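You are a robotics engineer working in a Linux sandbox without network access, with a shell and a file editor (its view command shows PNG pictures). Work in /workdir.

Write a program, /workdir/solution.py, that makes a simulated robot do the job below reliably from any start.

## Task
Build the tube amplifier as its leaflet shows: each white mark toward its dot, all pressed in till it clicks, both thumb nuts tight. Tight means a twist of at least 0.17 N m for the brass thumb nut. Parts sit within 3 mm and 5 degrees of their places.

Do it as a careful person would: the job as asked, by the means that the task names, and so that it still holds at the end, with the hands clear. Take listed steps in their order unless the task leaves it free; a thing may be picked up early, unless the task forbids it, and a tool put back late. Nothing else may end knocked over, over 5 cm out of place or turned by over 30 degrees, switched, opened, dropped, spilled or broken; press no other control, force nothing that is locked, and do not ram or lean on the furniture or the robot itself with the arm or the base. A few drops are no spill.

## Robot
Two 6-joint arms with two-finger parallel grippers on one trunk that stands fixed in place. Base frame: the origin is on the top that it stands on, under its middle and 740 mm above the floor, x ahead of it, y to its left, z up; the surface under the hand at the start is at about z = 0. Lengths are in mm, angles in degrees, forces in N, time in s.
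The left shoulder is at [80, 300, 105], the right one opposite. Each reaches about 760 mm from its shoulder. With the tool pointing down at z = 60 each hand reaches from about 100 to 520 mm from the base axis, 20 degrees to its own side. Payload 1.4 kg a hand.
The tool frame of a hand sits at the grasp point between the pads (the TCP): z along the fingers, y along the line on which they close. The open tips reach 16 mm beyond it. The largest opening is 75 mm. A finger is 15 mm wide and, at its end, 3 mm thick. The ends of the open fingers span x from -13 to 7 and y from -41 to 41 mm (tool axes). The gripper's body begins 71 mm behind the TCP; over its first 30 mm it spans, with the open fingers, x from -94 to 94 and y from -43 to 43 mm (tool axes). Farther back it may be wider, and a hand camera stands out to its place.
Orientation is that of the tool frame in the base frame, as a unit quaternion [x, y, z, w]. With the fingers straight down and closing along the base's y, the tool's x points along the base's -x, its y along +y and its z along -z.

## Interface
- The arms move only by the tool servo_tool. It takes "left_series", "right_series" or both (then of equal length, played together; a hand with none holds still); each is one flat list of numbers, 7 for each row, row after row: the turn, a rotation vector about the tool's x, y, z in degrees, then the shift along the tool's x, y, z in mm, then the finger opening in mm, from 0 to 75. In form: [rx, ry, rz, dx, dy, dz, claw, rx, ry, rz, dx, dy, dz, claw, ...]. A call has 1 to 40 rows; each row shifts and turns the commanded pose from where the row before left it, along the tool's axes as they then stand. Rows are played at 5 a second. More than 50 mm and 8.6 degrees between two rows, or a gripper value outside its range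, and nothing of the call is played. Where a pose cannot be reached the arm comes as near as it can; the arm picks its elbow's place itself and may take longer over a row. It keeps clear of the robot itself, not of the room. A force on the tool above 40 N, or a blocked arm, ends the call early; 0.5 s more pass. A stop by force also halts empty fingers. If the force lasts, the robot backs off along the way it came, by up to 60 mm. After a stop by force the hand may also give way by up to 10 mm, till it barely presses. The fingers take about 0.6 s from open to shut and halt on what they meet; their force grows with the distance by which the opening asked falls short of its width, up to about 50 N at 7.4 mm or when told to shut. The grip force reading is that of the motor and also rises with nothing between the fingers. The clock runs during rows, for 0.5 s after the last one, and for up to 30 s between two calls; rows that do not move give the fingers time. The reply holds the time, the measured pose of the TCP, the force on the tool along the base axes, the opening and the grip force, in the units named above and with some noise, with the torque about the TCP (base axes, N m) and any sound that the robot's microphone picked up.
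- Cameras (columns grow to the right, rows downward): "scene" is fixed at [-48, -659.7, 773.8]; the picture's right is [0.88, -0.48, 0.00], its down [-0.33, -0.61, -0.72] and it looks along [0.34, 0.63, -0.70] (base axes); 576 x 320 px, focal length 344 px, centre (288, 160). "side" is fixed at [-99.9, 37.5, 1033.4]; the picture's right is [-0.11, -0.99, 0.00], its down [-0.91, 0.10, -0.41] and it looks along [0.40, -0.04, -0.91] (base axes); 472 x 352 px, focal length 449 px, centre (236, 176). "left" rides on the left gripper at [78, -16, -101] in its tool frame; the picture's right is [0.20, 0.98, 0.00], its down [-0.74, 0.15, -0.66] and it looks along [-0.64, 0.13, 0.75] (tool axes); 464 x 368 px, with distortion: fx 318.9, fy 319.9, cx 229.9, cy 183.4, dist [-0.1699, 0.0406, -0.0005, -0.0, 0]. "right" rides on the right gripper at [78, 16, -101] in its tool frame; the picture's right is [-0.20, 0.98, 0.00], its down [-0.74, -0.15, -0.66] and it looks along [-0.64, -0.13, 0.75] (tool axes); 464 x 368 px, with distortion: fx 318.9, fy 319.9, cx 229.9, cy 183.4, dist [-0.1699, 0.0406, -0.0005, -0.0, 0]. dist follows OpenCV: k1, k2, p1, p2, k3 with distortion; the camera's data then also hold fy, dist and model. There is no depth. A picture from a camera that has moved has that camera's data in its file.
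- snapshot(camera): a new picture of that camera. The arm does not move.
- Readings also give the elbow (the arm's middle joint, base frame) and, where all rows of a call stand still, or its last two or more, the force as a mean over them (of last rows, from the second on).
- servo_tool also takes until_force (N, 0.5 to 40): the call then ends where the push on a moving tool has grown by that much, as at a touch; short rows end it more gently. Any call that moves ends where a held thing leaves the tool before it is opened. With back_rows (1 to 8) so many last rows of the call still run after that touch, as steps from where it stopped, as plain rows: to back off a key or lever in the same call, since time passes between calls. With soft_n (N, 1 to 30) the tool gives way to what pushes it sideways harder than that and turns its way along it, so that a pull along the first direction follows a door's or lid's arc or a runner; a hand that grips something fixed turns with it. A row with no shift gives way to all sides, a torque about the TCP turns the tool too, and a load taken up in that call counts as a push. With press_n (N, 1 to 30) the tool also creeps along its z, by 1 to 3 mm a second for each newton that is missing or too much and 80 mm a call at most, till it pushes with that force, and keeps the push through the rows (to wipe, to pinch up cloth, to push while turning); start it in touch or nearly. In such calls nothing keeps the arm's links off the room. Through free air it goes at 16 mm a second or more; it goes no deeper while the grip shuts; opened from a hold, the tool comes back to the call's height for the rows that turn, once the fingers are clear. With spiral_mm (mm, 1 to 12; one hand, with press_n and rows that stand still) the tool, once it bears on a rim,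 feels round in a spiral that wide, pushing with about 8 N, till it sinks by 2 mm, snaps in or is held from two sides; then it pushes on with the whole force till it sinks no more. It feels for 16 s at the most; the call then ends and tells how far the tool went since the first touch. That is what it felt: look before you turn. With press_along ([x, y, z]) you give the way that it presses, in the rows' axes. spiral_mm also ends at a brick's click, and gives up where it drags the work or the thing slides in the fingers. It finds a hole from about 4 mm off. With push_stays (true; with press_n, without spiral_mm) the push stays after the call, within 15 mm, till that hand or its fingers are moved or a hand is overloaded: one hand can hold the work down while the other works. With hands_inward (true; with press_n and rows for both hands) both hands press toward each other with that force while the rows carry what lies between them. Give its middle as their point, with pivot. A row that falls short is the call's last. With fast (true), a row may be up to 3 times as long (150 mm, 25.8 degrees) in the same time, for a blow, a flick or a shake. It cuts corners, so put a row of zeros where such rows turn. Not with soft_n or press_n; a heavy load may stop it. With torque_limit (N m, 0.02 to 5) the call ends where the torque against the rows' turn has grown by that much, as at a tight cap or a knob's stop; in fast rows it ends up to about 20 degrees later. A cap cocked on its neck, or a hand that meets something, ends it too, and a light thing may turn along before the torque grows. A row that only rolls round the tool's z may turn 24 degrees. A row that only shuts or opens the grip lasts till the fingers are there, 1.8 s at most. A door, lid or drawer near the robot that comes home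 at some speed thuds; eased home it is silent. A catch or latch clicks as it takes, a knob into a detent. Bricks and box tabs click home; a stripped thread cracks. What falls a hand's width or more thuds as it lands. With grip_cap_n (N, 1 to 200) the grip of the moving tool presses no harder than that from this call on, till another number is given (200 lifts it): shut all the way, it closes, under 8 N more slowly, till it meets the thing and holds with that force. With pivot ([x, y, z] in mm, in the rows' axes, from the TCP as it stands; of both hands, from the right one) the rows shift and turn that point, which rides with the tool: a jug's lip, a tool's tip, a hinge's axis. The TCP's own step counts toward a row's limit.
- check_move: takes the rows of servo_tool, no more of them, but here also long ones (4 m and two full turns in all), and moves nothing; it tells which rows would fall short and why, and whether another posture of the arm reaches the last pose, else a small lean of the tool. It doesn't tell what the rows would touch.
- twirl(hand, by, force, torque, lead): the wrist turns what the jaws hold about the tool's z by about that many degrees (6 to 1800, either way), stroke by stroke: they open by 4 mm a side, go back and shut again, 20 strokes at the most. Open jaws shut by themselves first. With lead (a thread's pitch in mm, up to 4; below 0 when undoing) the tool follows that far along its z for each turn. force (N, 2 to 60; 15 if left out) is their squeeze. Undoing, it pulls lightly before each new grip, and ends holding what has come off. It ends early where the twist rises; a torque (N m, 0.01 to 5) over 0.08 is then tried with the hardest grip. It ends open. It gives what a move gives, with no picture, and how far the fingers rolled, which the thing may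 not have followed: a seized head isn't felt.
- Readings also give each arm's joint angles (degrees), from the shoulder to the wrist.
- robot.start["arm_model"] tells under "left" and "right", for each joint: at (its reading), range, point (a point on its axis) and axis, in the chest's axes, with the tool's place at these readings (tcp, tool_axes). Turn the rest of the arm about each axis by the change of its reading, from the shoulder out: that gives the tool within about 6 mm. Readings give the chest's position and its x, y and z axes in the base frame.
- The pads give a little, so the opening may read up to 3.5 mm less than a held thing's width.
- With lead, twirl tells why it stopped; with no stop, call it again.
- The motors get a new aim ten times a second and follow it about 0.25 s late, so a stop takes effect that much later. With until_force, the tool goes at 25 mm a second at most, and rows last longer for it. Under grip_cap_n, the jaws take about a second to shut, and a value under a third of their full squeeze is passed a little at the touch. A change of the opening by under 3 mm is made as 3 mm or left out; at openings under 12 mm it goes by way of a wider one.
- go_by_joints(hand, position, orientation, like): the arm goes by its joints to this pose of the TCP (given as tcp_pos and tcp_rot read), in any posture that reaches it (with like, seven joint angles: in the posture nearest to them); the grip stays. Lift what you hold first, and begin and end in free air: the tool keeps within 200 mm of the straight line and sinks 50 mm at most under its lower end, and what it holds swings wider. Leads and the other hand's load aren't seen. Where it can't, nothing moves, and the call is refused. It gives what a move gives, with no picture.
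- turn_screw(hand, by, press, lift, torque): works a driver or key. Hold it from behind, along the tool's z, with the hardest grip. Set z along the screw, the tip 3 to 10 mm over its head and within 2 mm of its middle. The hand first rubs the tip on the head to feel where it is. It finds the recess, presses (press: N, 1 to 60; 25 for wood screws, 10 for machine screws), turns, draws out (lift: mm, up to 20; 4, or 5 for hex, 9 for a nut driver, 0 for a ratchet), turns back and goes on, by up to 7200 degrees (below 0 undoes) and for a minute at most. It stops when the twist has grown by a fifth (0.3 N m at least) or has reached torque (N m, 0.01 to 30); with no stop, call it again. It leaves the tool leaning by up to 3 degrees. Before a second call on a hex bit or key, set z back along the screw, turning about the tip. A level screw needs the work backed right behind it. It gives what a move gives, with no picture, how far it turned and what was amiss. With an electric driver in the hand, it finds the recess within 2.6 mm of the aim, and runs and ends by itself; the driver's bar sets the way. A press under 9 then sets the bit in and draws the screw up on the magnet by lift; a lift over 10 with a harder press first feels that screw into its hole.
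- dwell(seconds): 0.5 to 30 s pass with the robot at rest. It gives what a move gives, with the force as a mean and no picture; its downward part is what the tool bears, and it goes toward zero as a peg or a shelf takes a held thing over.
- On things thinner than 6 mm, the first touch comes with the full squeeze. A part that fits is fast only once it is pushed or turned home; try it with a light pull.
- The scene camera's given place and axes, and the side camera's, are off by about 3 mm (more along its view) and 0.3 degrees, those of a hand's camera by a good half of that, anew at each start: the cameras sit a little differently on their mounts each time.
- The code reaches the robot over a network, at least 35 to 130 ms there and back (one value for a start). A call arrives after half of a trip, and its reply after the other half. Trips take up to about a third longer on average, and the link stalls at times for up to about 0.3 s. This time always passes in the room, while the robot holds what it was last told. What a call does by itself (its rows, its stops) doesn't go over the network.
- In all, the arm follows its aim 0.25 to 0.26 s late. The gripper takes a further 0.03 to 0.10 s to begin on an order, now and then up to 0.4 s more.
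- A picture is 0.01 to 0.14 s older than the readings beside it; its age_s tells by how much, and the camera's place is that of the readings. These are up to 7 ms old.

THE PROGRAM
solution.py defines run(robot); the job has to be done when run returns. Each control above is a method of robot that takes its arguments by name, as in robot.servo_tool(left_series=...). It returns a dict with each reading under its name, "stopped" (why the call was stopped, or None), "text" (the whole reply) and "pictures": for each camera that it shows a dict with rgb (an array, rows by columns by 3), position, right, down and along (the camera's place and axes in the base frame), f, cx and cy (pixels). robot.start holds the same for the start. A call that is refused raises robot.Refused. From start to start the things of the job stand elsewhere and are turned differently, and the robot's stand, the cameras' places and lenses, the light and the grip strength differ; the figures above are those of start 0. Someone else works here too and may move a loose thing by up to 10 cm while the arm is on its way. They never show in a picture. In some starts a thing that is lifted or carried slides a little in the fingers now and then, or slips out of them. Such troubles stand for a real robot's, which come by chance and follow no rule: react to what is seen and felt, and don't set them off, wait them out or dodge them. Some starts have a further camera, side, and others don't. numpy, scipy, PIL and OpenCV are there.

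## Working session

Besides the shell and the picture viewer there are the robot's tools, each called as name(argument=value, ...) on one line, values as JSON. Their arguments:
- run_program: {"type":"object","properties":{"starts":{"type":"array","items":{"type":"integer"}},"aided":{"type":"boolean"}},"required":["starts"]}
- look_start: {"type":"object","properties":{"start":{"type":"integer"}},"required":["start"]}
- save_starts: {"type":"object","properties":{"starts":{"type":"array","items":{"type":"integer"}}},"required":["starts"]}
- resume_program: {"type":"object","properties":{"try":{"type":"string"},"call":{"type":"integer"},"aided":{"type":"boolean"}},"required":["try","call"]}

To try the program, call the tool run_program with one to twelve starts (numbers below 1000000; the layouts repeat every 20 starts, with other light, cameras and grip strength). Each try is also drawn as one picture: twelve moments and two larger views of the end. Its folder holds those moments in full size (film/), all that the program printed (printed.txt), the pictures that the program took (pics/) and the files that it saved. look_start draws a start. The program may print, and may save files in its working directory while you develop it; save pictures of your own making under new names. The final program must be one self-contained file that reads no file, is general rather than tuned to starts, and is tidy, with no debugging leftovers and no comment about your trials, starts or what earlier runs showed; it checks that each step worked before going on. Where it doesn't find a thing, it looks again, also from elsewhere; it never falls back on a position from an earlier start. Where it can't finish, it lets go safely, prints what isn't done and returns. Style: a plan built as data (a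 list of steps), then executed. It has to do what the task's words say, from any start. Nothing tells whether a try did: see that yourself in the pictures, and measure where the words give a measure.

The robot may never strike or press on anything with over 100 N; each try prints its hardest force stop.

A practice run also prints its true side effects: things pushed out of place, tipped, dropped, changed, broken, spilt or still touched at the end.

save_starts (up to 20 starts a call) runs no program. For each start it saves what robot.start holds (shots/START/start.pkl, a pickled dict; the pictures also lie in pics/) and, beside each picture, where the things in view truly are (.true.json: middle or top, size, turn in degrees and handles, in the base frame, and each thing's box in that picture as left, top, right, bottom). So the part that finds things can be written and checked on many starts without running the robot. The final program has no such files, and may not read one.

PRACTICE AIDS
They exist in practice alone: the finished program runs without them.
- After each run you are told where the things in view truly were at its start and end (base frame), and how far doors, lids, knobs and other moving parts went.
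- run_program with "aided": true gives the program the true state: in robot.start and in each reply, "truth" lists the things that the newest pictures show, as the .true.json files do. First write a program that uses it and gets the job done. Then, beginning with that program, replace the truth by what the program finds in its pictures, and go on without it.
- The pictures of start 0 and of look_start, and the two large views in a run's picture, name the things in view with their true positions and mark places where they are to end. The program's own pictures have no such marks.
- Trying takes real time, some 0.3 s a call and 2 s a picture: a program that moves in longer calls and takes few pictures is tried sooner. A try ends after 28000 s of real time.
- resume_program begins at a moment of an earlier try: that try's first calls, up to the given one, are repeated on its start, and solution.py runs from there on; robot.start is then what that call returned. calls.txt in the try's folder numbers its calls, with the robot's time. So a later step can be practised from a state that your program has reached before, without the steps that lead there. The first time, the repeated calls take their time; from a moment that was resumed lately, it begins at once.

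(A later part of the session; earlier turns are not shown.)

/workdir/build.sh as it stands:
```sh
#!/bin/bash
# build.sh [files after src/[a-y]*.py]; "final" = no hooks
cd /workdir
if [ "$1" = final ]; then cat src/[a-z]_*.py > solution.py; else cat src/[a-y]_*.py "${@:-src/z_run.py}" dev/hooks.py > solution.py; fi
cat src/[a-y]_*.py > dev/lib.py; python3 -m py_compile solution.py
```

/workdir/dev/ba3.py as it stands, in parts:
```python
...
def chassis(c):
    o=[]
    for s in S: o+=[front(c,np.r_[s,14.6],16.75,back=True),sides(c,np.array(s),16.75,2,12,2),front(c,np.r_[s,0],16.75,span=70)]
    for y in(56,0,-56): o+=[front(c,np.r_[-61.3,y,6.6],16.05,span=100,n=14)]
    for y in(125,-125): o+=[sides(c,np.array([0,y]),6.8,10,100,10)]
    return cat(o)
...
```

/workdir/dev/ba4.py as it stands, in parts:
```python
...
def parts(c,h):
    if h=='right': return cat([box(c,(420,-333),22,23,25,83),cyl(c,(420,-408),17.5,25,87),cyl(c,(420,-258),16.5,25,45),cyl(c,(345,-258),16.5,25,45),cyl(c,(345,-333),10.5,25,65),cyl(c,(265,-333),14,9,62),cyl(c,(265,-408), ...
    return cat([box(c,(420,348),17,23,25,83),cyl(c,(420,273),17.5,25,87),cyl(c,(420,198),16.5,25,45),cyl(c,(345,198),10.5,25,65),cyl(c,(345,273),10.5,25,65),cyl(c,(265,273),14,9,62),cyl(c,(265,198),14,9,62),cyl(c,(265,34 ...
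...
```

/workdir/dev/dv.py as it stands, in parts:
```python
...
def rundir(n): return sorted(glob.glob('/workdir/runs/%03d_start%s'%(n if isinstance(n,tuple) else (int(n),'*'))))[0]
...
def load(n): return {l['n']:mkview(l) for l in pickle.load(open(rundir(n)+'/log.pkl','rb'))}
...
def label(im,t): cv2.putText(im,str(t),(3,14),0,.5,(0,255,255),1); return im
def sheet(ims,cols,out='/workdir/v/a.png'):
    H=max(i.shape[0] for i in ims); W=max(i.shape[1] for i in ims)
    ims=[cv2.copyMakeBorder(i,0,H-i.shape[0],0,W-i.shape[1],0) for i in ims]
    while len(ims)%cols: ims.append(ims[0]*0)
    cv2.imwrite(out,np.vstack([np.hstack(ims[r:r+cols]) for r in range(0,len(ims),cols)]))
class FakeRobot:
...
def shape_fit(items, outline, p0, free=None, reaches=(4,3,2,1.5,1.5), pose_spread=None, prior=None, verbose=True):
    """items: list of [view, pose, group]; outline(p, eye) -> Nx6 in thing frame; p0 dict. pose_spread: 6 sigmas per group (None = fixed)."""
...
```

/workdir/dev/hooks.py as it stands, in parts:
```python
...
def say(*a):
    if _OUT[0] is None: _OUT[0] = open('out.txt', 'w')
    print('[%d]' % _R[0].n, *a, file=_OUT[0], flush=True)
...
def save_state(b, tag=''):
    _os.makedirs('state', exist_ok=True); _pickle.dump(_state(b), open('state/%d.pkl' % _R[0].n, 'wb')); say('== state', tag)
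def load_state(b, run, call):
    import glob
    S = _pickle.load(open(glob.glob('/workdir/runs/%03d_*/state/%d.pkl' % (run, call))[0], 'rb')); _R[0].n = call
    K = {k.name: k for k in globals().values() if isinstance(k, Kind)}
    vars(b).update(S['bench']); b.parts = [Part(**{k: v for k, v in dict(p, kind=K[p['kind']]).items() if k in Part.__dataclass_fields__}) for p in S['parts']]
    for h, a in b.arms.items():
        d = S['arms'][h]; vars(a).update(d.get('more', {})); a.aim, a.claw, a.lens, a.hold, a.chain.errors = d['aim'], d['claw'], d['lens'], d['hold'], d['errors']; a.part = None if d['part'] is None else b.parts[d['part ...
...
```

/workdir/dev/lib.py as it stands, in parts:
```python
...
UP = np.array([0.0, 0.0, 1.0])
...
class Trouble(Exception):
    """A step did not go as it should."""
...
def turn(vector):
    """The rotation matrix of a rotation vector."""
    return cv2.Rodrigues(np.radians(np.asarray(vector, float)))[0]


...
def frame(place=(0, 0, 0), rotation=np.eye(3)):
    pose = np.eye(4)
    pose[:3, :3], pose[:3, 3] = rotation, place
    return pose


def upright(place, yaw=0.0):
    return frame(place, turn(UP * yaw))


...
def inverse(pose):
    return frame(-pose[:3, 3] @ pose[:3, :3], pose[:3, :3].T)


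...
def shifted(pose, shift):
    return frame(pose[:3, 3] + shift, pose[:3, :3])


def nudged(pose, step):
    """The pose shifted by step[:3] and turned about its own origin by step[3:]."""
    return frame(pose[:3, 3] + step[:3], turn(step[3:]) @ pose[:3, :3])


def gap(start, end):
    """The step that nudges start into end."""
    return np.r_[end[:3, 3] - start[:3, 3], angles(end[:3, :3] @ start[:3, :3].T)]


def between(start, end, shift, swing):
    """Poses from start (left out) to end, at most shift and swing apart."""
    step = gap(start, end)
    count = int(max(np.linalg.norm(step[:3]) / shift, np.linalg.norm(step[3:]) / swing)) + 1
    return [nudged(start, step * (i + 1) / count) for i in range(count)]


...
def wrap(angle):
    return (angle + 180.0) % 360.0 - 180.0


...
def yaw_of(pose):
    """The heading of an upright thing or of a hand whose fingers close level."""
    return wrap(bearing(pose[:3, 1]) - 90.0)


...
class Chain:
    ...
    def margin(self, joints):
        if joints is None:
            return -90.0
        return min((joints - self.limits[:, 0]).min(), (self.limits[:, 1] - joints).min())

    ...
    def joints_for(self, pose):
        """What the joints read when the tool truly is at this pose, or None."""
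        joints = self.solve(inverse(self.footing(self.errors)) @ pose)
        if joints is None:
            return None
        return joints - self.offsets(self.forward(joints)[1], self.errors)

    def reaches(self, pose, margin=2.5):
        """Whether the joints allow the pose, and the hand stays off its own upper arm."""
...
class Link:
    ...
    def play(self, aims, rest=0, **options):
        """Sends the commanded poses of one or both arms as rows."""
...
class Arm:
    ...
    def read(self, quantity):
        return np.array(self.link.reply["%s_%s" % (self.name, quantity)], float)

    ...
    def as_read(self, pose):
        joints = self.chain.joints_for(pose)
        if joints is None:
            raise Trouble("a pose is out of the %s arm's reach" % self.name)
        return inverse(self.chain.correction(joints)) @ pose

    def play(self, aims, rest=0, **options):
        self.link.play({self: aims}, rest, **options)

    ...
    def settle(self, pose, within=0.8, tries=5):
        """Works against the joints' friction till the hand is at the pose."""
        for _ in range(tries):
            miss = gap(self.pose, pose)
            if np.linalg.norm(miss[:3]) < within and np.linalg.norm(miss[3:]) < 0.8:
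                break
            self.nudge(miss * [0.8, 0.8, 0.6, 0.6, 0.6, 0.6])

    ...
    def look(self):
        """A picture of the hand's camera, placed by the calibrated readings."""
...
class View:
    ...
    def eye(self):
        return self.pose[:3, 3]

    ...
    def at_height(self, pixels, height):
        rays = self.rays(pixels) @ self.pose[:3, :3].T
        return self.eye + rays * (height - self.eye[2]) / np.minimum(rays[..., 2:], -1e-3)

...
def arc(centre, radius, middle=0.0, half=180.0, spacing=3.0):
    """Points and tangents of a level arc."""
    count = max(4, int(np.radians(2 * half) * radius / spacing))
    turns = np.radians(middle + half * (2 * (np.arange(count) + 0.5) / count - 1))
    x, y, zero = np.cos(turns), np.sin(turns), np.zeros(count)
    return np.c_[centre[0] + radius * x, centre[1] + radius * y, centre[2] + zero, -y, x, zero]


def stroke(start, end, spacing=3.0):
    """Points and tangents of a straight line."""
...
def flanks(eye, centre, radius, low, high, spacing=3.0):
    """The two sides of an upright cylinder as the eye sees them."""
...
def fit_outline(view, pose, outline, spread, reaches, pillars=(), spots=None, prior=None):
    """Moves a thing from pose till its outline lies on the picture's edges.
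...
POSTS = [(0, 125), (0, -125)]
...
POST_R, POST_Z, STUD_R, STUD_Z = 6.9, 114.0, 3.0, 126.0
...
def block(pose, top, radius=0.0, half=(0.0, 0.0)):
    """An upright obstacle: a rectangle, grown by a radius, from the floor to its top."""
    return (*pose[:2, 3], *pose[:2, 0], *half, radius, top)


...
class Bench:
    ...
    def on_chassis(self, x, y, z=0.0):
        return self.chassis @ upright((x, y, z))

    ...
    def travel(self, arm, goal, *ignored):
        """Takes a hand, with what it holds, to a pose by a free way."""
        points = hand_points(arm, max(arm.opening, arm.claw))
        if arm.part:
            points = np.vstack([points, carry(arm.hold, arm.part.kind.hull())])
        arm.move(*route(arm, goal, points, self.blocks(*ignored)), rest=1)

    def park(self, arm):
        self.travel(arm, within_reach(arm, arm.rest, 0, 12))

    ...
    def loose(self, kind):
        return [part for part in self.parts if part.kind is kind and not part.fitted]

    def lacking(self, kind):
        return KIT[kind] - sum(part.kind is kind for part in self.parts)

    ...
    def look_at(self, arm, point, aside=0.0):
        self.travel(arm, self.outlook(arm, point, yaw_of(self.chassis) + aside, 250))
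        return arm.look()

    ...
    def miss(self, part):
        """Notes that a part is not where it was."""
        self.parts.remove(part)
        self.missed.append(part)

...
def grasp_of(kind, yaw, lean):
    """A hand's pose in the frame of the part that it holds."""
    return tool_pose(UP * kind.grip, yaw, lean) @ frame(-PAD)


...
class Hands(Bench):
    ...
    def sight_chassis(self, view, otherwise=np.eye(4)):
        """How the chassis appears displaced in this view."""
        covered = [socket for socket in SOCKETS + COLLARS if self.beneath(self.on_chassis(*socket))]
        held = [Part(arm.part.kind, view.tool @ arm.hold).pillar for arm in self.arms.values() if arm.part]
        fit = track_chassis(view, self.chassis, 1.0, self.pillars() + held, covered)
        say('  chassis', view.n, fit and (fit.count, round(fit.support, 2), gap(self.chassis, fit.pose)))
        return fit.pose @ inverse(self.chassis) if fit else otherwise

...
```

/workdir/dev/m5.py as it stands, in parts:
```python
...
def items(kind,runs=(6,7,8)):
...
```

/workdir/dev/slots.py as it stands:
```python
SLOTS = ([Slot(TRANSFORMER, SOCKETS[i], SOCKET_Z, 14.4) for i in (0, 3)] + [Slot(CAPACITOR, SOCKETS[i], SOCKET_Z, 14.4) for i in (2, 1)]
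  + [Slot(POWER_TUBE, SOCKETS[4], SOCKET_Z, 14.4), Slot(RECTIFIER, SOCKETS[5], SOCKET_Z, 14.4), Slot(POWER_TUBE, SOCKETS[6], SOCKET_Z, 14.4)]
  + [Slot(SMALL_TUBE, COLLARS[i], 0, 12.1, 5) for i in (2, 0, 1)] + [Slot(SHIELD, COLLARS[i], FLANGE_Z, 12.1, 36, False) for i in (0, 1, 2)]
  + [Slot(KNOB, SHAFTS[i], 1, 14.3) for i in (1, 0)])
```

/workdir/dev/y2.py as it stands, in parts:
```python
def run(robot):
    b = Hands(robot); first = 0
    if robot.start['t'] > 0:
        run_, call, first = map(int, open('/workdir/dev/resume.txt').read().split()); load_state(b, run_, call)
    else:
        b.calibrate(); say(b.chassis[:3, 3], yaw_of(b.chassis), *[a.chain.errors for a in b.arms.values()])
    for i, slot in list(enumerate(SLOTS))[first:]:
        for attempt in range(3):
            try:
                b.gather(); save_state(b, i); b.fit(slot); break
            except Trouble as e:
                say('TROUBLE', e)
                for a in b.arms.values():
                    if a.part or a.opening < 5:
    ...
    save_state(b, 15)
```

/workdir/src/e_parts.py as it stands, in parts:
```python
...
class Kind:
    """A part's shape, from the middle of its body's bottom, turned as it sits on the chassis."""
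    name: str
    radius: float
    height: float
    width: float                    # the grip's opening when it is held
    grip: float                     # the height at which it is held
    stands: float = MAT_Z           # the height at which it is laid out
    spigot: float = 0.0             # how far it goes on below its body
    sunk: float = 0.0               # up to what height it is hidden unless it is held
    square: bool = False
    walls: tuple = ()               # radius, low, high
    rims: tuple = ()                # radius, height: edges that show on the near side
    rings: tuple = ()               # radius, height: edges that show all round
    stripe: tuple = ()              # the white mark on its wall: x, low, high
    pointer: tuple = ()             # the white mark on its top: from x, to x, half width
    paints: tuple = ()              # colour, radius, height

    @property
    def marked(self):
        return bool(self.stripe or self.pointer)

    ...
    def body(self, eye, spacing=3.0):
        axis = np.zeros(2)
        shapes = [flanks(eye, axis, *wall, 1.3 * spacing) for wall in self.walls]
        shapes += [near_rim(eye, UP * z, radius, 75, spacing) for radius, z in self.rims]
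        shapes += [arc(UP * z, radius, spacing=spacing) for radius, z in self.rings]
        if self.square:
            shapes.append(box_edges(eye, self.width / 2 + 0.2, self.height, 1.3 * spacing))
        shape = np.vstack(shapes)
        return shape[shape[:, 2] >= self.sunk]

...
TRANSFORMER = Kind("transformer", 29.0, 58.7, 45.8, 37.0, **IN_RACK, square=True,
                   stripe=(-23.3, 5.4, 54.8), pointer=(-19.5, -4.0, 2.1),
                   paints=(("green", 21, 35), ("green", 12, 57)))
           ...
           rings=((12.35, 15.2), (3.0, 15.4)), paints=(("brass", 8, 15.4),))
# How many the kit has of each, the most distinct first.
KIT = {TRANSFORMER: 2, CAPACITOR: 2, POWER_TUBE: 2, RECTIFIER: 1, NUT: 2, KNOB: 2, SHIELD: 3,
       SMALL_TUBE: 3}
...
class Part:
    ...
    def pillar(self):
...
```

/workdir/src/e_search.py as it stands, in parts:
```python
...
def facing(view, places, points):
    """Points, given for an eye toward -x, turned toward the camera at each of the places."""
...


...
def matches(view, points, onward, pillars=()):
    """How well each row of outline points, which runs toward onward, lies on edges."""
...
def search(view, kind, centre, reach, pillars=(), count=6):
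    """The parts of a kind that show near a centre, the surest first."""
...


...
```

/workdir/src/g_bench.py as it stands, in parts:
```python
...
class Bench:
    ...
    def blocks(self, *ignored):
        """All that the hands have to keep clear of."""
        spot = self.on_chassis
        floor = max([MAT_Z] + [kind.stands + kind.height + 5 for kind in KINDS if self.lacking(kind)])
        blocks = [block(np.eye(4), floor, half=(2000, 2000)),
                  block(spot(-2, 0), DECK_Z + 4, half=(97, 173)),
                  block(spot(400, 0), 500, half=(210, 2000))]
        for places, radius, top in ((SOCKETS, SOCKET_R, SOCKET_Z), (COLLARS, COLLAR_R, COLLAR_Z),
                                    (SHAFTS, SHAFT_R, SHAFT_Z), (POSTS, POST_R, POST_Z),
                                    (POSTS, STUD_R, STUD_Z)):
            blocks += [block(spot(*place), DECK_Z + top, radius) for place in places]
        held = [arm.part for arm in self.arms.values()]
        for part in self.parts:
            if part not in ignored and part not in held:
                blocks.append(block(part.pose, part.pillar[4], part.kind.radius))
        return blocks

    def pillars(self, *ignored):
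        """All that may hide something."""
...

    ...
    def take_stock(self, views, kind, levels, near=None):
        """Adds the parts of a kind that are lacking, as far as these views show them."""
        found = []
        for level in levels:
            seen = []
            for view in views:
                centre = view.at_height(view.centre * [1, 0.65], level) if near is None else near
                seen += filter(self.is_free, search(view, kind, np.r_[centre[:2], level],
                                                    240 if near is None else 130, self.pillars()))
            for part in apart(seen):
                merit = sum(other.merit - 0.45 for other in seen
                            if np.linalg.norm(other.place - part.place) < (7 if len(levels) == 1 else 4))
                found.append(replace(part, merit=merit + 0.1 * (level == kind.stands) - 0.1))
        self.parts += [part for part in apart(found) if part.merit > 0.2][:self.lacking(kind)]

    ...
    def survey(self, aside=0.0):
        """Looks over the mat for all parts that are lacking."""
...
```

View /workdir/v/a.png

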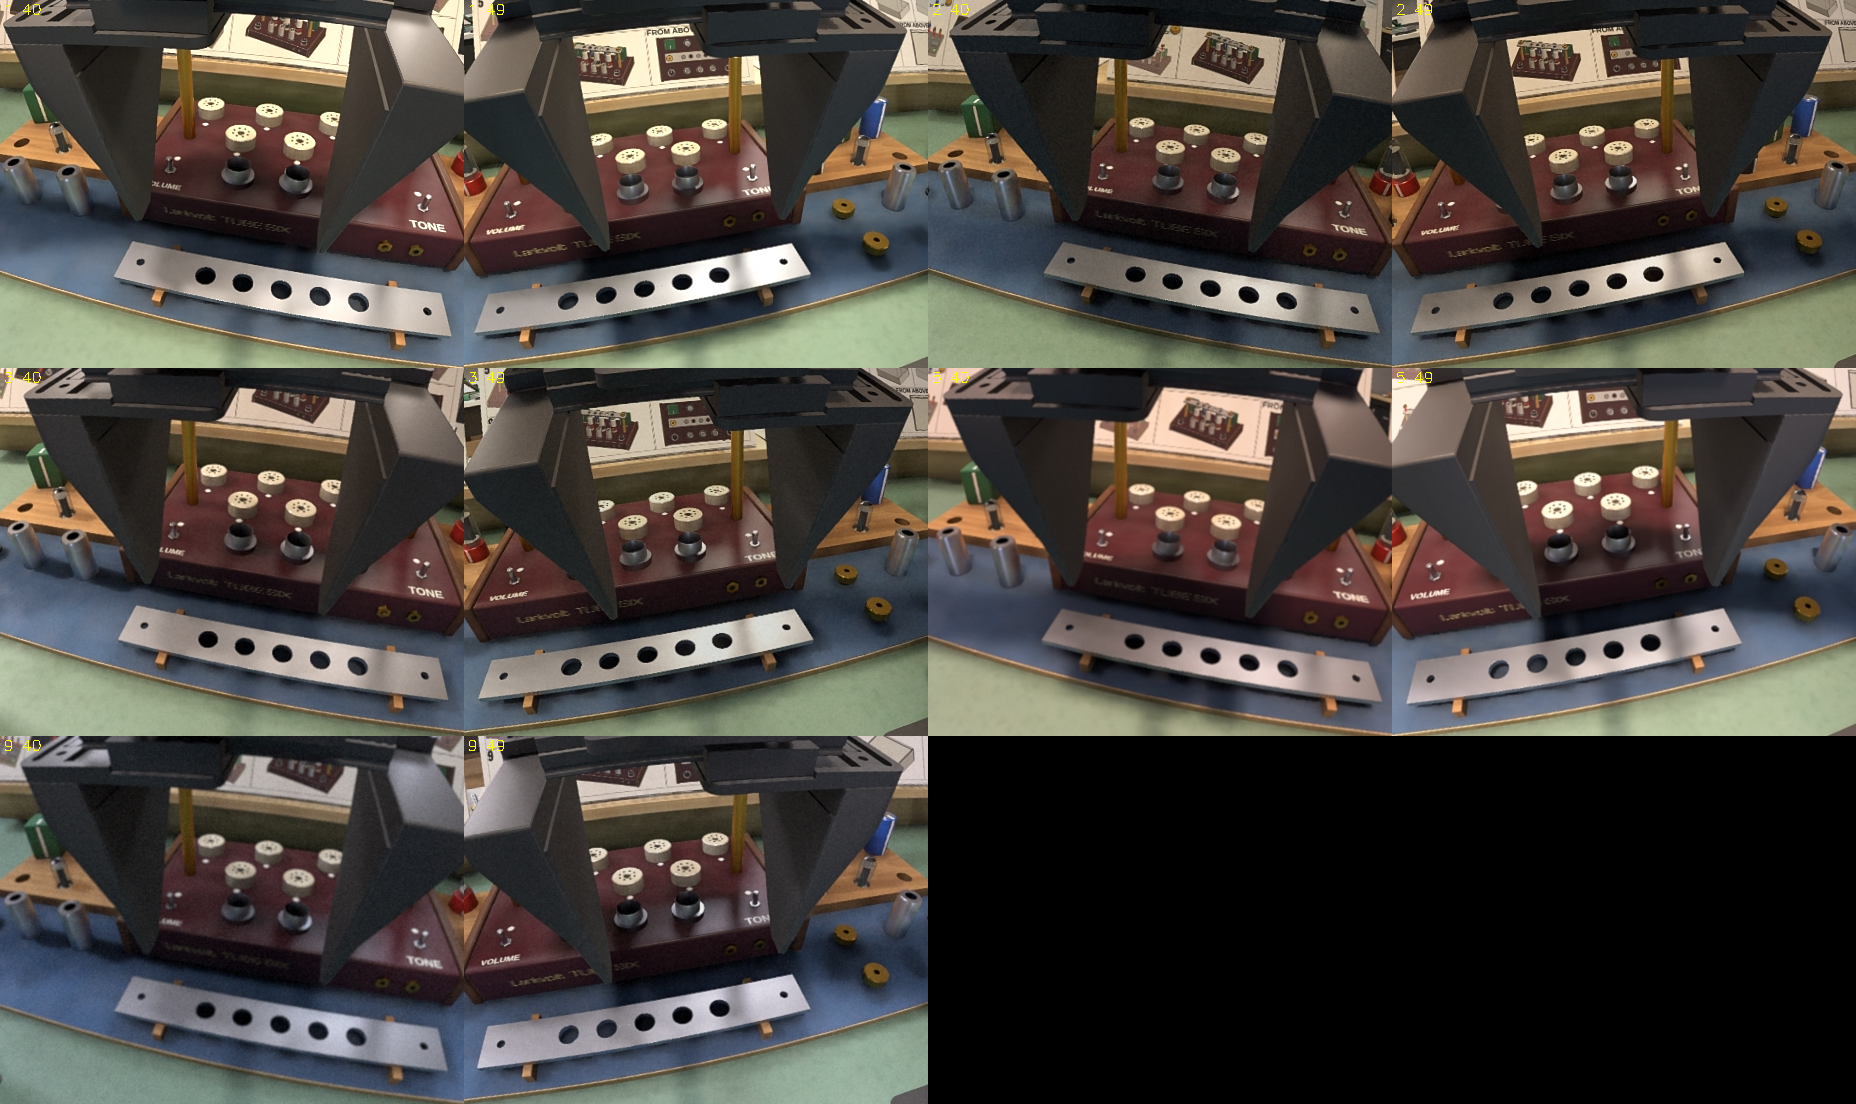

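```bash
cd /workdir && ./p <<'E'
sub('src/e_parts.py','''    square: bool = False
''','''    square: bool = False
    length: float = 0.0             # of a flat bar, how far it runs along y to either side
    holes: tuple = ()               # y, radius
''')
sub('src/e_parts.py','''        shape = np.vstack(shapes)
        return shape[shape[:, 2] >= self.sunk]''','''        if self.length:
            corners = [(x * self.radius, y * self.length, self.height)
                       for x, y in ((1, 1), (-1, 1), (-1, -1), (1, -1), (1, 1))]
            shapes += [stroke(start, end, spacing * (2.5 if start[0] == end[0] else 1))
                       for start, end in zip(corners, corners[1:])]
            shapes += [arc((0, y, self.height), radius, spacing=spacing * radius / 6)
                       for y, radius in self.holes]
        shape = np.vstack(shapes)
        return shape[shape[:, 2] >= self.sunk]''')
sub('src/e_parts.py','''# How many the kit has of each, the most distinct first.
KIT = {TRANSFORMER: 2,''','''BAR = Kind("guard bar", 20.0, 5.0, 39.0, 2.5, stands=21.0, length=142.25,
           holes=((0, 8.4), (32.5, 8.4), (-32.5, 8.4), (65, 8.4), (-65, 8.4), (125, 3.3), (-125, 3.3)))
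# How many the kit has of each, the most distinct first.
KIT = {BAR: 1, TRANSFORMER: 2,''')
sub('src/e_search.py','''    found = []
    for yaw in range(0, 90 if kind.square else 1, 9) if len(places) else ():
        spin = turn(UP * yaw)
        shape = kind.body(spin.T @ [-180, 0, 200], 5.0)
        points, onward = (facing(view, places, (shape[:, :3] + step * shape[:, 3:]) @ spin.T)
                          for step in (0, 0.5))
        scores = matches(view, points, onward, pillars)
''','''    if not len(places):
        return []

    def rate(shape, spin=np.eye(3)):
        points, onward = (facing(view, places, (shape[:, :3] + step * shape[:, 3:]) @ spin.T)
                          for step in (0, 0.5))
        return matches(view, points, onward, pillars)

    if kind.holes:
        places = places[np.argsort(-rate(arc(UP * kind.height, kind.holes[0][1])))[:40]]
    found = []
    for yaw in range(180) if kind.length else range(0, 90, 9) if kind.square else [0]:
        spin = turn(UP * yaw)
        scores = rate(kind.body(spin.T @ [-180, 0, 200], 5.0), spin)
''')
sub('src/g_bench.py','''blocks.append(block(part.pose, part.pillar[4], part.kind.radius))''','''blocks.append(block(part.pose, part.pillar[4], part.kind.radius, (0, part.kind.length)))''')
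E
./build.sh dev/slots.py dev/y2.py; ./p <<'E'
I=[]
for st in (1,2,3,5,9):
    B,V=survey(st)
    t=time.time(); vs=[v for v in V.values() if v.n>32]
    B.take_stock(vs,BAR,[21.0]); p=B.parts[0]
    print(st,len(vs),round(time.time()-t,1),p.merit,gap(B.chassis,p.pose))
    for v in vs:
        r=search(v,BAR,np.r_[v.at_height(v.centre*[1,.65],21)[:2],21],240,B.pillars(p))
        print('   ',v.n,[(round(q.merit,2),np.round(q.place-p.place).tolist()) for q in r])
        if r and r[0].merit>.8: I.append([v,r[0].pose,(st,v.n)])
def out(p,e):
    c=[(x*p['w'],y*p['l'],5) for x,y in ((1,1),(-1,1),(-1,-1),(1,-1),(1,1))]
    return np.vstack([L(a,b,30 if a[0]==b[0] else 10) for a,b in zip(c,c[1:])]+[N((0,k*p['s'],5),p['R'],14) for k in range(-2,3)]+[N((0,k*125,5),p['r'],10) for k in(-1,1)])
q,d,P,G=shape_fit(I,out,dict(w=20,l=142.25,s=32.5,R=8.4,r=3.3),pose_spread=np.array([3,3,3,1,1,1]))
E
```

```text
1 8 3.7 1.1 [-153.85    0.03  -38.94   -0.07   -0.2    -0.11]
    34 []
    36 []
    38 []
    40 [(1.0, [0.0, 0.0, 0.0]), (0.73, [-0.0, -32.0, 0.0]), (0.62, [-0.0, 33.0, 0.0]), (0.62, [-0.0, -65.0, 0.0])]
    43 []
    45 []
    47 []
    49 [(1.0, [0.0, 0.0, 1.0]), (0.74, [-0.0, 33.0, 1.0]), (0.66, [-0.0, 65.0, 1.0]), (0.62, [0.0, -32.0, 1.0]), (0.6, [0.0, -65.0, 1.0])]
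2 8 4.0 1.1 [-154.45    2.24  -38.32    0.03   -0.15   -0.13]
    34 []
    36 []
    38 []
    40 [(1.0, [0.0, 0.0, 0.0]), (0.72, [-1.0, -33.0, -0.0]), (0.62, [0.0, 32.0, 0.0]), (0.62, [-1.0, -65.0, -0.0])]
    43 []
    45 []
    47 []
    49 [(1.0, [1.0, -0.0, -0.0]), (0.7, [1.0, 32.0, 0.0]), (0.62, [0.0, -33.0, 0.0]), (0.59, [1.0, 65.0, -0.0]), (0.56, [0.0, -65.0, -1.0])]
3 8 4.2 1.1 [-152.63   -0.2   -38.86   -0.02   -0.2    -0.1 ]
    34 []
    36 []
    38 []
    40 [(1.0, [0.0, 0.0, 0.0]), (0.7, [-0.0, -32.0, 0.0]), (0.62, [-0.0, 32.0, 0.0]), (0.6, [0.0, -65.0, 0.0])]
    43 []
    45 []
    47 []
    49 [(1.0, [-2.0, 0.0, 1.0]), (0.71, [-2.0, 33.0, 1.0]), (0.63, [-1.0, -32.0, 1.0]), (0.6, [-2.0, 65.0, 1.0])]
5 8 4.1 1.1 [-154.19    3.03  -37.45   -0.08   -0.24   -0.15]
    34 []
    36 []
    38 []
    40 [(1.0, [0.0, 0.0, 0.0]), (0.74, [-1.0, -33.0, -0.0]), (0.62, [-2.0, -65.0, -0.0]), (0.62, [1.0, 33.0, -0.0])]
    43 []
    45 []
    47 []
    49 [(1.0, [-0.0, 0.0, -1.0]), (0.72, [0.0, 33.0, -1.0]), (0.65, [1.0, 65.0, -1.0]), (0.62, [-1.0, -32.0, -1.0]), (0.61, [-1.0, -65.0, -1.0])]
9 8 4.2 1.1 [-153.83   -4.14  -37.84   -0.05   -0.27   -0.15]
    34 []
    36 []
    38 []
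    40 [(1.0, [0.0, 0.0, 0.0]), (0.71, [1.0, -33.0, -0.0]), (0.62, [-1.0, 32.0, 0.0]), (0.62, [1.0, -65.0, 0.0])]
    43 []
    45 []
    47 []
    49 [(1.0, [0.0, 1.0, -0.0]), (0.73, [-1.0, 33.0, -0.0]), (0.64, [1.0, -32.0, -1.0]), (0.62, [-2.0, 66.0, -0.0]), (0.58, [2.0, -64.0, -1.0])]
{'w': (20.17, 0.04), 'l': (142.11, 0.04), 's': (32.51, 0.01), 'R': (8.52, 0.01), 'r': (3.22, 0.02)} rms 0.17 good 1.00
```

```bash
cd /workdir && cat > src/i_guard.py <<'E'
# ---------------------------------------------------------------- the guard bar

def post_outline(eye):
    axis = np.zeros(2)
    return np.vstack([flanks(eye, axis, POST_R, 80, POST_Z - 2), arc(UP * POST_Z, POST_R, spacing=1.5),
                      flanks(eye, axis, STUD_R, POST_Z + 1, STUD_Z - 1, 1.5),
                      arc(UP * STUD_Z, STUD_R, spacing=1.0)])


def end_of(arm):
    """The frame of the bar's hole on an arm's side, and of the post for it."""
    return frame((0, arm.side * POSTS[0][1], 0))


class Guard(Hands):
    """Lays the guard bar on its posts, with a hand at each end."""

    def together(self, goals, step=12.0, rest=0):
        """Takes both hands to true poses at once."""
        aims = {arm: arm.as_read(goal) for arm, goal in goals.items()}
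        count = max(len(between(arm.aim, aim, step, 4.0)) for arm, aim in aims.items())
        self.link.play({arm: [nudged(arm.aim, gap(arm.aim, aim) * (i + 1) / count) for i in range(count)]
                        for arm, aim in aims.items()}, rest)

    def nudge_bar(self, steps, rest=0):
        """Commands the bar through steps about its middle, each from where it is now."""
        middle = frame(np.mean([(arm.pose @ arm.hold)[:3, 3] for arm in self.arms.values()], 0))
        self.link.play({arm: [nudged(middle, step) @ inverse(middle) @ arm.aim for step in steps]
                        for arm in self.arms.values()}, rest)

    def bar_misses(self, homes):
        """How far each hole lies from its home."""
        return np.array([gap(homes[arm], arm.pose @ arm.hold @ end_of(arm)) for arm in self.arms.values()])

    def bar_step(self, misses):
        """The step about the bar's middle that makes up for the misses of its two holes."""
        along, (left, right) = self.chassis[:3, 1], misses[:, :3]
        swing = np.degrees(np.cross(along, left - right) / (2 * POSTS[0][1]))
        return -np.r_[(left + right) / 2, swing + along * (misses[:, 3:].mean(0) @ along)]

    def sight_end(self, arm, view, pose, doubt):
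        """The bar as an arm's picture has it, fitted at that arm's end."""
        end = end_of(arm)

        def outline(eye):
            shape = BAR.body(eye)
            return shape[shape[:, 1] * arm.side > 20] - np.r_[end[:3, 3], 0, 0, 0]

        fit = fit_outline(view, pose @ end, outline, doubt * np.array([1, 1, 1, 0.4, 0.4, 0.4]),
                          (12, 8, 5, 3, 2))
        say('  end', arm.name, view.n, fit.count, round(fit.support, 2), gap(pose @ end, fit.pose))
        return fit.pose @ inverse(end) if fit.support > 0.7 and fit.count > 30 else None

    def pick_bar(self, bar):
        if abs(wrap(yaw_of(bar.pose) - yaw_of(self.chassis))) > 90:
            bar.pose = bar.pose @ upright((0, 0, 0), 180)
        seen = {arm: bar.pose for arm in self.arms.values()}

        def over(arm, rise):
            grasp = frame((0, 78 * arm.side, rise)) @ grasp_of(BAR, -90 * arm.side, 28)
            return upright(seen[arm][:3, 3], yaw_of(seen[arm])) @ grasp @ frame((0, -arm.middle, 0))

        for arm in seen:
            arm.claw = 62.0
            self.travel(arm, over(arm, 40))
        for rise in (18, 0):
            for arm in seen:
                seen[arm] = self.sight_end(arm, arm.look(), seen[arm], 3.0)
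                if seen[arm] is None:
                    self.miss(bar)
                    raise Trouble("the guard bar is not where it was")
            self.together({arm: over(arm, rise) for arm in seen}, 8.0, 1)
        for arm in seen:
            arm.settle(over(arm, 0), 1.0, 3)
            arm.claw = 0.0
        self.link.play({arm: [] for arm in seen}, 4)
        for arm in seen:
            arm.part, arm.hold = bar, inverse(arm.pose) @ seen[arm]
        self.nudge_bar([np.r_[0, 0, rise, 0, 0, 0] for rise in range(5, 41, 5)])
        self.sight_bar()

    def sight_bar(self):
        views = {}
        for arm in self.arms.values():
            view = views[arm] = arm.look()
            pose = self.sight_end(arm, view, view.tool @ arm.hold, 2.0)
            if pose is None or abs(arm.opening - BAR.width) > 3:
                raise Trouble("the guard bar is not in the %s hand" % arm.name)
            arm.hold = inverse(view.tool) @ pose
        return views

    def sight_post(self, arm, view):
        """Where the bar's hole on an arm's side belongs, as the arm's picture has it."""
        post = self.sight_chassis(view) @ self.chassis @ end_of(arm)
        top = frame(UP * STUD_Z)
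        fit = fit_outline(view, post @ top, lambda eye: post_outline(eye + top[:3, 3]) - np.r_[top[:3, 3], 0, 0, 0],
                          [1.5, 1.5, 1, 0.2, 0.2, 0.1], (10, 6, 4, 2))
        say('  post', arm.name, view.n, fit.count, round(fit.support, 2), gap(self.chassis @ end_of(arm) @ top, fit.pose), gap(post @ top, fit.pose))
        return fit.pose @ frame(UP * (POST_Z - STUD_Z))

    def bar_to(self, homes, offset, step=12.0):
        self.together({arm: home @ frame(offset) @ inverse(arm.hold @ end_of(arm))
                       for arm, home in homes.items()}, step, 1)

    def settle_bar(self, homes, rise, within=0.5, tries=6):
        for _ in range(tries):
            misses = self.bar_misses(homes) - [0, 0, rise, 0, 0, 0]
            say('  misses', misses.ravel())
            if np.abs(misses[:, :3]).max() < within:
                break
            self.nudge_bar([0.7 * self.bar_step(misses)])

    def fit_bar(self):
        bar, = self.loose(BAR)
        self.pick_bar(bar)
        save_state(self, 'bar picked')
        homes = {arm: self.on_chassis(0, 0, POST_Z) @ end_of(arm) for arm in self.arms.values()}
        self.nudge_bar([np.r_[0, 0, rise, 0, 0, 0] for rise in range(12, 85, 12)])
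        self.bar_to(homes, (-100, 0, 24))
        self.bar_to(homes, (-32, 0, 18))
        homes = {arm: self.sight_post(arm, view) for arm, view in self.sight_bar().items()}
        save_state(self, 'bar hovers')
        self.bar_to(homes, (0, 0, 17), 6.0)
        self.settle_bar(homes, 15)
        self.sight_bar()
        for asked in (13, 11, 9, 7):
            misses = self.bar_misses(homes) * [0.6, 0.6, 0, 0, 0, 0] + [0, 0, 2, 0, 0, 0]
            self.nudge_bar([self.bar_step(misses)])
            say('  down', asked, self.bar_misses(homes).ravel(), *[arm.read('contact_force') for arm in homes])
        self.sight_bar()
        for radius in (0.7, 1.4, 2.1, 2.8, 3.5):
            if self.bar_misses(homes)[:, 2].max() < 9:
                break
            turns = np.radians(np.arange(0, 721, 45))
            self.nudge_bar([np.r_[radius * np.cos(t), radius * np.sin(t), 0, 0, 0, 0] for t in turns] + [np.zeros(6)])
            say('  round', radius, self.bar_misses(homes).ravel(), *[arm.read('contact_force') for arm in homes])
        self.sight_bar()
        for asked in (5, 3, 1, -1, -3, -5):
            misses = self.bar_misses(homes) * [0.3, 0.3, 0, 0, 0, 0] + [0, 0, 2, 0, 0, 0]
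            self.nudge_bar([self.bar_step(misses)])
            say('  down', asked, self.bar_misses(homes).ravel(), *[arm.read('contact_force') for arm in homes])
        self.sight_bar()
        if self.bar_misses(homes)[:, 2].max() > 4:
            raise Trouble("the guard bar does not go on its posts")
        for arm in homes:
            arm.claw, arm.part, arm.hold = 60.0, None, None
        self.link.play({arm: [] for arm in homes}, 3)
        bar.pose, bar.fitted = self.on_chassis(0, 0, POST_Z), True
        self.together({arm: shifted(arm.pose, UP * 25) for arm in homes}, 8.0, 1)
        for arm in homes:
            arm.look()


E
cat > dev/y3.py <<'E'
def run(robot):
    b = Guard(robot)
    run_, call, first = map(int, open('/workdir/dev/resume.txt').read().split()); load_state(b, run_, call)
    if b.lacking(BAR):
        a = b.arms['left']; b.take_stock([b.look_at(a, b.on_chassis(-150, 40, -30)[:3, 3])], BAR, [21.0]); b.park(a)
    b.fit_bar()
    save_state(b, 'bar done')
    for a in b.arms.values(): b.park(a)
    save_state(b, 'parked')
E
echo "23 596 0" > dev/resume.txt; ./build.sh dev/slots.py dev/y3.py; ./p <<'E'
B=Guard(FakeRobot(2)); S=pickle.load(open(rundir(23)+'/state/596.pkl','rb')); B.chassis=S['bench']['chassis']
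for h,a in B.arms.items():
    a.chain.errors=S['arms'][h]['errors']
    for off in ((-154,0,-39),(-154,0,0),(-154,0,85),(-100,0,138),(-32,0,132),(0,0,131),(0,0,139)):
        P=B.on_chassis(*off)@frame((0,78*a.side,0))@grasp_of(BAR,-90*a.side,28); j=a.chain.joints_for(P)
        print(h,off,j,round(a.chain.margin(j),1),a.chain.reaches(P))
E
```

```text
left (-154, 0, -39) [ 53.39  -5.91 133.29  29.61  71.03 -35.06] 41.7 True
left (-154, 0, 0) [ 53.34  -8.91 126.5   39.42  71.01 -35.11] 48.5 True
left (-154, 0, 85) [ 53.22 -10.18 108.09  59.13  70.96 -35.23] 28.9 True
left (-100, 0, 138) [ 44.58   0.54  85.79  73.36  67.8  -43.69] 14.6 True
left (-32, 0, 132) [ 36.57  12.73  73.25  76.63  65.24 -51.83] 11.4 True
left (0, 0, 131) [ 33.61  19.6   64.44  79.76  64.4  -54.91] 8.2 True
left (0, 0, 139) [ 33.6   20.43  61.34  82.04  64.4  -54.92] 6.0 True
right (-154, 0, -39) [ 45.42 -15.23 140.45  34.82  69.95 -40.33] 34.5 True
right (-154, 0, 0) [ 45.33 -18.04 133.14  44.97  69.92 -40.41] 41.9 True
right (-154, 0, 85) [ 45.15 -18.51 114.05  64.6   69.86 -40.6 ] 23.4 True
right (-100, 0, 138) [ 36.19  -6.5   92.18  77.63  66.92 -49.65] 10.4 True
right (-32, 0, 132) [ 28.54   6.26  80.64  79.54  64.82 -57.66] 8.5 True
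right (0, 0, 131) [ 25.85  13.07  72.73  81.81  64.18 -60.54] 6.2 True
right (0, 0, 139) [ 25.84  13.76  69.95  83.92  64.18 -60.55] 4.1 True
```

```bash
cd /workdir && sed -i 's/grasp_of(BAR, -90 \* arm.side, 28)/grasp_of(BAR, -90 * arm.side, 30)/' src/i_guard.py && ./build.sh dev/slots.py dev/y3.py
```

```text
(no output)
```

resume_program(try="023_start2", call=596, aided=true)

```text
start 2: the program crashed; ended at 794 s after 35 calls; force stops 0; side effects: tube guard is still touched; picture: runs/024_start2/film.png
truly, at the start (base frame, mm): amplifier chassis middle [357.0, -28.0, 97.0], turned -91.0 degrees; guard bar middle [205.0, -25.0, 24.0], turned -91.0 degrees; output transformer middle [427.0, 349.0, 47.0], turned -74.0 degrees; can capacitor middle [426.0, 274.0, 49.0], turned -88.0 degrees; red-based power tube middle [425.0, 199.0, 58.0], turned -102.0 degrees; control knob middle [272.0, 352.0, 20.0], turned -116.0 degrees; output transformer middle [417.0, -332.0, 47.0], turned -69.0 degrees; can capacitor middle [416.0, -407.0, 49.0], turned -83.0 degrees; red-based power tube middle [418.0, -257.0, 58.0], turned -97.0 degrees; control knob middle [261.0, -404.0, 20.0], turned -111.0 degrees; black-based rectifier tube middle [343.0, -255.0, 64.0], turned -64.0 degrees; small tube middle [350.0, 201.0, 37.0], turned -78.0 degrees; tube shield middle [271.0, 277.0, 36.0], turned -92.0 degrees; small tube middle [351.0, 276.0, 37.0], turned -106.0 degrees; tube shield middle [262.0, -329.0, 36.0], turned -120.0 degrees; small tube middle [342.0, -330.0, 37.0], turned -73.0 degrees
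truly, at the end (base frame, mm): amplifier chassis middle [357.0, -27.0, 97.0], turned -91.0 degrees; guard bar middle [357.0, -28.0, 191.0], turned -92.0 degrees; output transformer middle [420.0, 87.0, 96.0], turned -90.0 degrees; can capacitor middle [419.0, 12.0, 98.0], turned -91.0 degrees; red-based power tube middle [360.0, 37.0, 107.0], turned -91.0 degrees; control knob middle [297.0, 98.0, 72.0], turned -91.0 degrees; output transformer middle [417.0, -143.0, 96.0], turned -91.0 degrees; can capacitor middle [418.0, -68.0, 98.0], turned -91.0 degrees; red-based power tube middle [358.0, -93.0, 107.0], turned -91.0 degrees; control knob middle [293.0, -152.0, 72.0], turned -91.0 degrees; black-based rectifier tube middle [359.0, -28.0, 113.0], turned -92.0 degrees; small tube middle [298.0, 29.0, 88.0], turned -68.0 degrees; tube shield middle [297.0, -26.0, 93.0], turned -92.0 degrees; small tube middle [297.0, -27.0, 88.0], turned -106.0 degrees; tube shield middle [296.0, -83.0, 93.0], turned -140.0 degrees; small tube middle [296.0, -83.0, 88.0], turned -83.0 degrees
Traceback (most recent call last):
  File "solution.py", line 1736, in run
    try: _run(r)
         ~~~~^^^
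  File "solution.py", line 1670, in run
    b.fit_bar()
    ~~~~~~~~~^^
  File "solution.py", line 1632, in fit_bar
    self.sight_bar()
    ~~~~~~~~~~~~~~^^
  File "solution.py", line 1595, in sight_bar
    raise Trouble("the guard bar is not in the %s hand" % arm.name)
<run_path>.Trouble: the guard bar is not in the right hand
```

```bash
cd /workdir && cat runs/024_start2/out.txt; tail -22 runs/024_start2/io.txt | cut -c1-200; ./p <<'E'
V=load(24)
sheet([label(big(v,1),(n,v.hand)) for n,v in V.items()],4)
E
```

```text
[602]   end left 602 50 0.89 [-0.2 -0.8  0.6 -0.   0.   0. ]
[603]   end right 603 56 0.86 [1.1 2.1 0.1 0.4 0.3 0.4]
[605]   end left 605 62 0.86 [-0.   0.2 -0.1 -0.  -0.3  0. ]
[606]   end right 606 69 0.86 [ 0.   0.8  0.1 -0.4 -0.1  0.1]
[616]   end left 616 48 0.74 [ 0.1 -0.3  0.6 -0.1  0.3 -0.9]
[617]   end right 617 55 0.79 [-0.1 -0.  -1.2  0.4  0.2 -1.2]
[617] == state bar picked
[621]   end left 621 52 0.79 [-0.1  0.  -0.2 -0.1  0.  -0.1]
[622]   end right 622 51 0.73 [-0.  -0.2  0.2 -0.2 -0.1  0.1]
[622]   chassis 621 None
[622]   post left 621 49 0.67 [ 0.5 -0.4 -0.9 -0.  -0.  -0. ] [ 0.5 -0.4 -0.9 -0.  -0.  -0. ]
[622]   chassis 622 None
[622]   post right 622 51 0.66 [ 0.4  1.3 -0.6 -0.  -0.1 -0. ] [ 0.4  1.3 -0.6 -0.  -0.1 -0. ]
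[622] == state bar hovers
[623]   misses [-2.   0.2  0.5 -0.  -0.2 -0.7 -1.2  1.  -1.3  0.1  0.1 -0.3]
[624]   misses [-0.8  0.2  0.8 -0.  -0.2 -0.7 -0.1  0.9 -0.8 -0.   0.  -0.5]
[625]   misses [-0.7 -0.6 -0.1 -0.3 -0.2 -0.7  0.  -0.6 -0.8 -0.3  0.2 -0.6]
[626]   misses [-0.6 -0.6 -0.4 -0.4  0.  -0.7 -0.5  0.5  0.2 -0.5  0.3 -0.3]
[627]   misses [-0.6 -0.6 -0.3 -0.4  0.  -0.7 -0.3  0.4  0.4 -0.5  0.3 -0.3]
[628]   misses [-0.3 -0.6 -0.4 -0.5  0.1 -0.9 -0.3  0.5  0.4 -0.5  0.3 -0.3]
[630]   end left 630 47 0.71 [-0.   0.1 -0.  -0.1  0.   0. ]
[631]   end right 631 49 0.7 [-0.1 -0.2 -0.   0.2 -0.  -0. ]
[631] real 58 cpu 3
619 784.4 servo left 8 {} [258.9, 52.1, 205.1] F [-1.0, 1.0, -2.1] M [0.01, -0.19, -0.07] g 39.8 52.0
619 784.4 servo right 8 {} [256.4, -110.2, 203.3] F [-1.5, 0.1, -3.6] M [0.06, 0.15, -0.03] g 39.8 51.8
620 786.4 servo left 7 {} [327.0, 51.2, 199.9] F [-2.5, 0.4, -2.3] M [-0.03, -0.21, -0.03] g 39.8 51.8
620 786.4 servo right 7 {} [323.3, -110.0, 198.4] F [0.4, -0.1, 1.5] M [0.04, 0.26, -0.05] g 39.8 51.8
621 snapshot left
622 snapshot right
623 788.7 servo left 7 {} [360.0, 51.0, 198.6] F [-1.7, 1.3, -1.7] M [-0.02, -0.13, -0.04] g 39.8 51.7
623 788.7 servo right 7 {} [355.9, -110.6, 196.7] F [-3.5, -1.6, -3.9] M [0.02, 0.08, -0.06] g 39.8 51.3
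624 789.5 servo left 1 {} [361.2, 51.0, 198.9] F [-2.8, 0.9, -2.2] M [-0.08, -0.02, 0.05] g 39.8 51.7
624 789.5 servo right 1 {} [357.1, -110.6, 197.2] F [-5.1, -1.7, -4.9] M [0.08, -0.11, -0.17] g 39.8 51.7
625 790.3 servo left 1 {} [361.3, 50.2, 198.2] F [1.6, -1.1, 2.9] M [-0.21, 0.07, 0.09] g 39.8 51.9
625 790.3 servo right 1 {} [357.3, -112.1, 196.9] F [-5.8, -2.5, -7.1] M [0.17, -0.07, -0.15] g 39.8 51.9
626 791.1 servo left 1 {} [361.4, 50.3, 198.1] F [-2.9, 0.3, -3.0] M [0.02, 0.17, 0.1] g 39.8 52.2
626 791.1 servo right 1 {} [356.6, -111.0, 197.8] F [-6.4, -2.5, -7.0] M [-0.03, -0.2, 0.03] g 39.8 51.8
627 791.9 servo left 1 {} [361.4, 50.3, 198.2] F [-1.8, -0.5, -0.1] M [-0.02, -0.09, -0.06] g 39.8 52.4
627 791.9 servo right 1 {} [356.8, -111.1, 198.0] F [-0.8, -0.6, -1.5] M [0.03, 0.14, 0.0] g 39.8 51.7
628 792.7 servo left 1 {} [361.6, 50.3, 198.1] F [-1.3, 1.0, 0.5] M [0.01, -0.08, -0.03] g 39.8 52.3
628 792.7 servo right 1 {} [356.8, -111.0, 198.0] F [3.1, 0.4, 1.9] M [0.01, 0.19, -0.04] g 39.8 52.2
629 793.5 servo left 1 {} [361.9, 49.9, 198.3] F [-2.6, 0.6, -1.9] M [-0.06, -0.09, -0.03] g 39.8 52.1
629 793.5 servo right 1 {} [356.9, -111.3, 197.8] F [-0.4, 0.2, 0.6] M [0.0, 0.14, -0.02] g 39.8 51.9
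630 snapshot left
631 snapshot right
```

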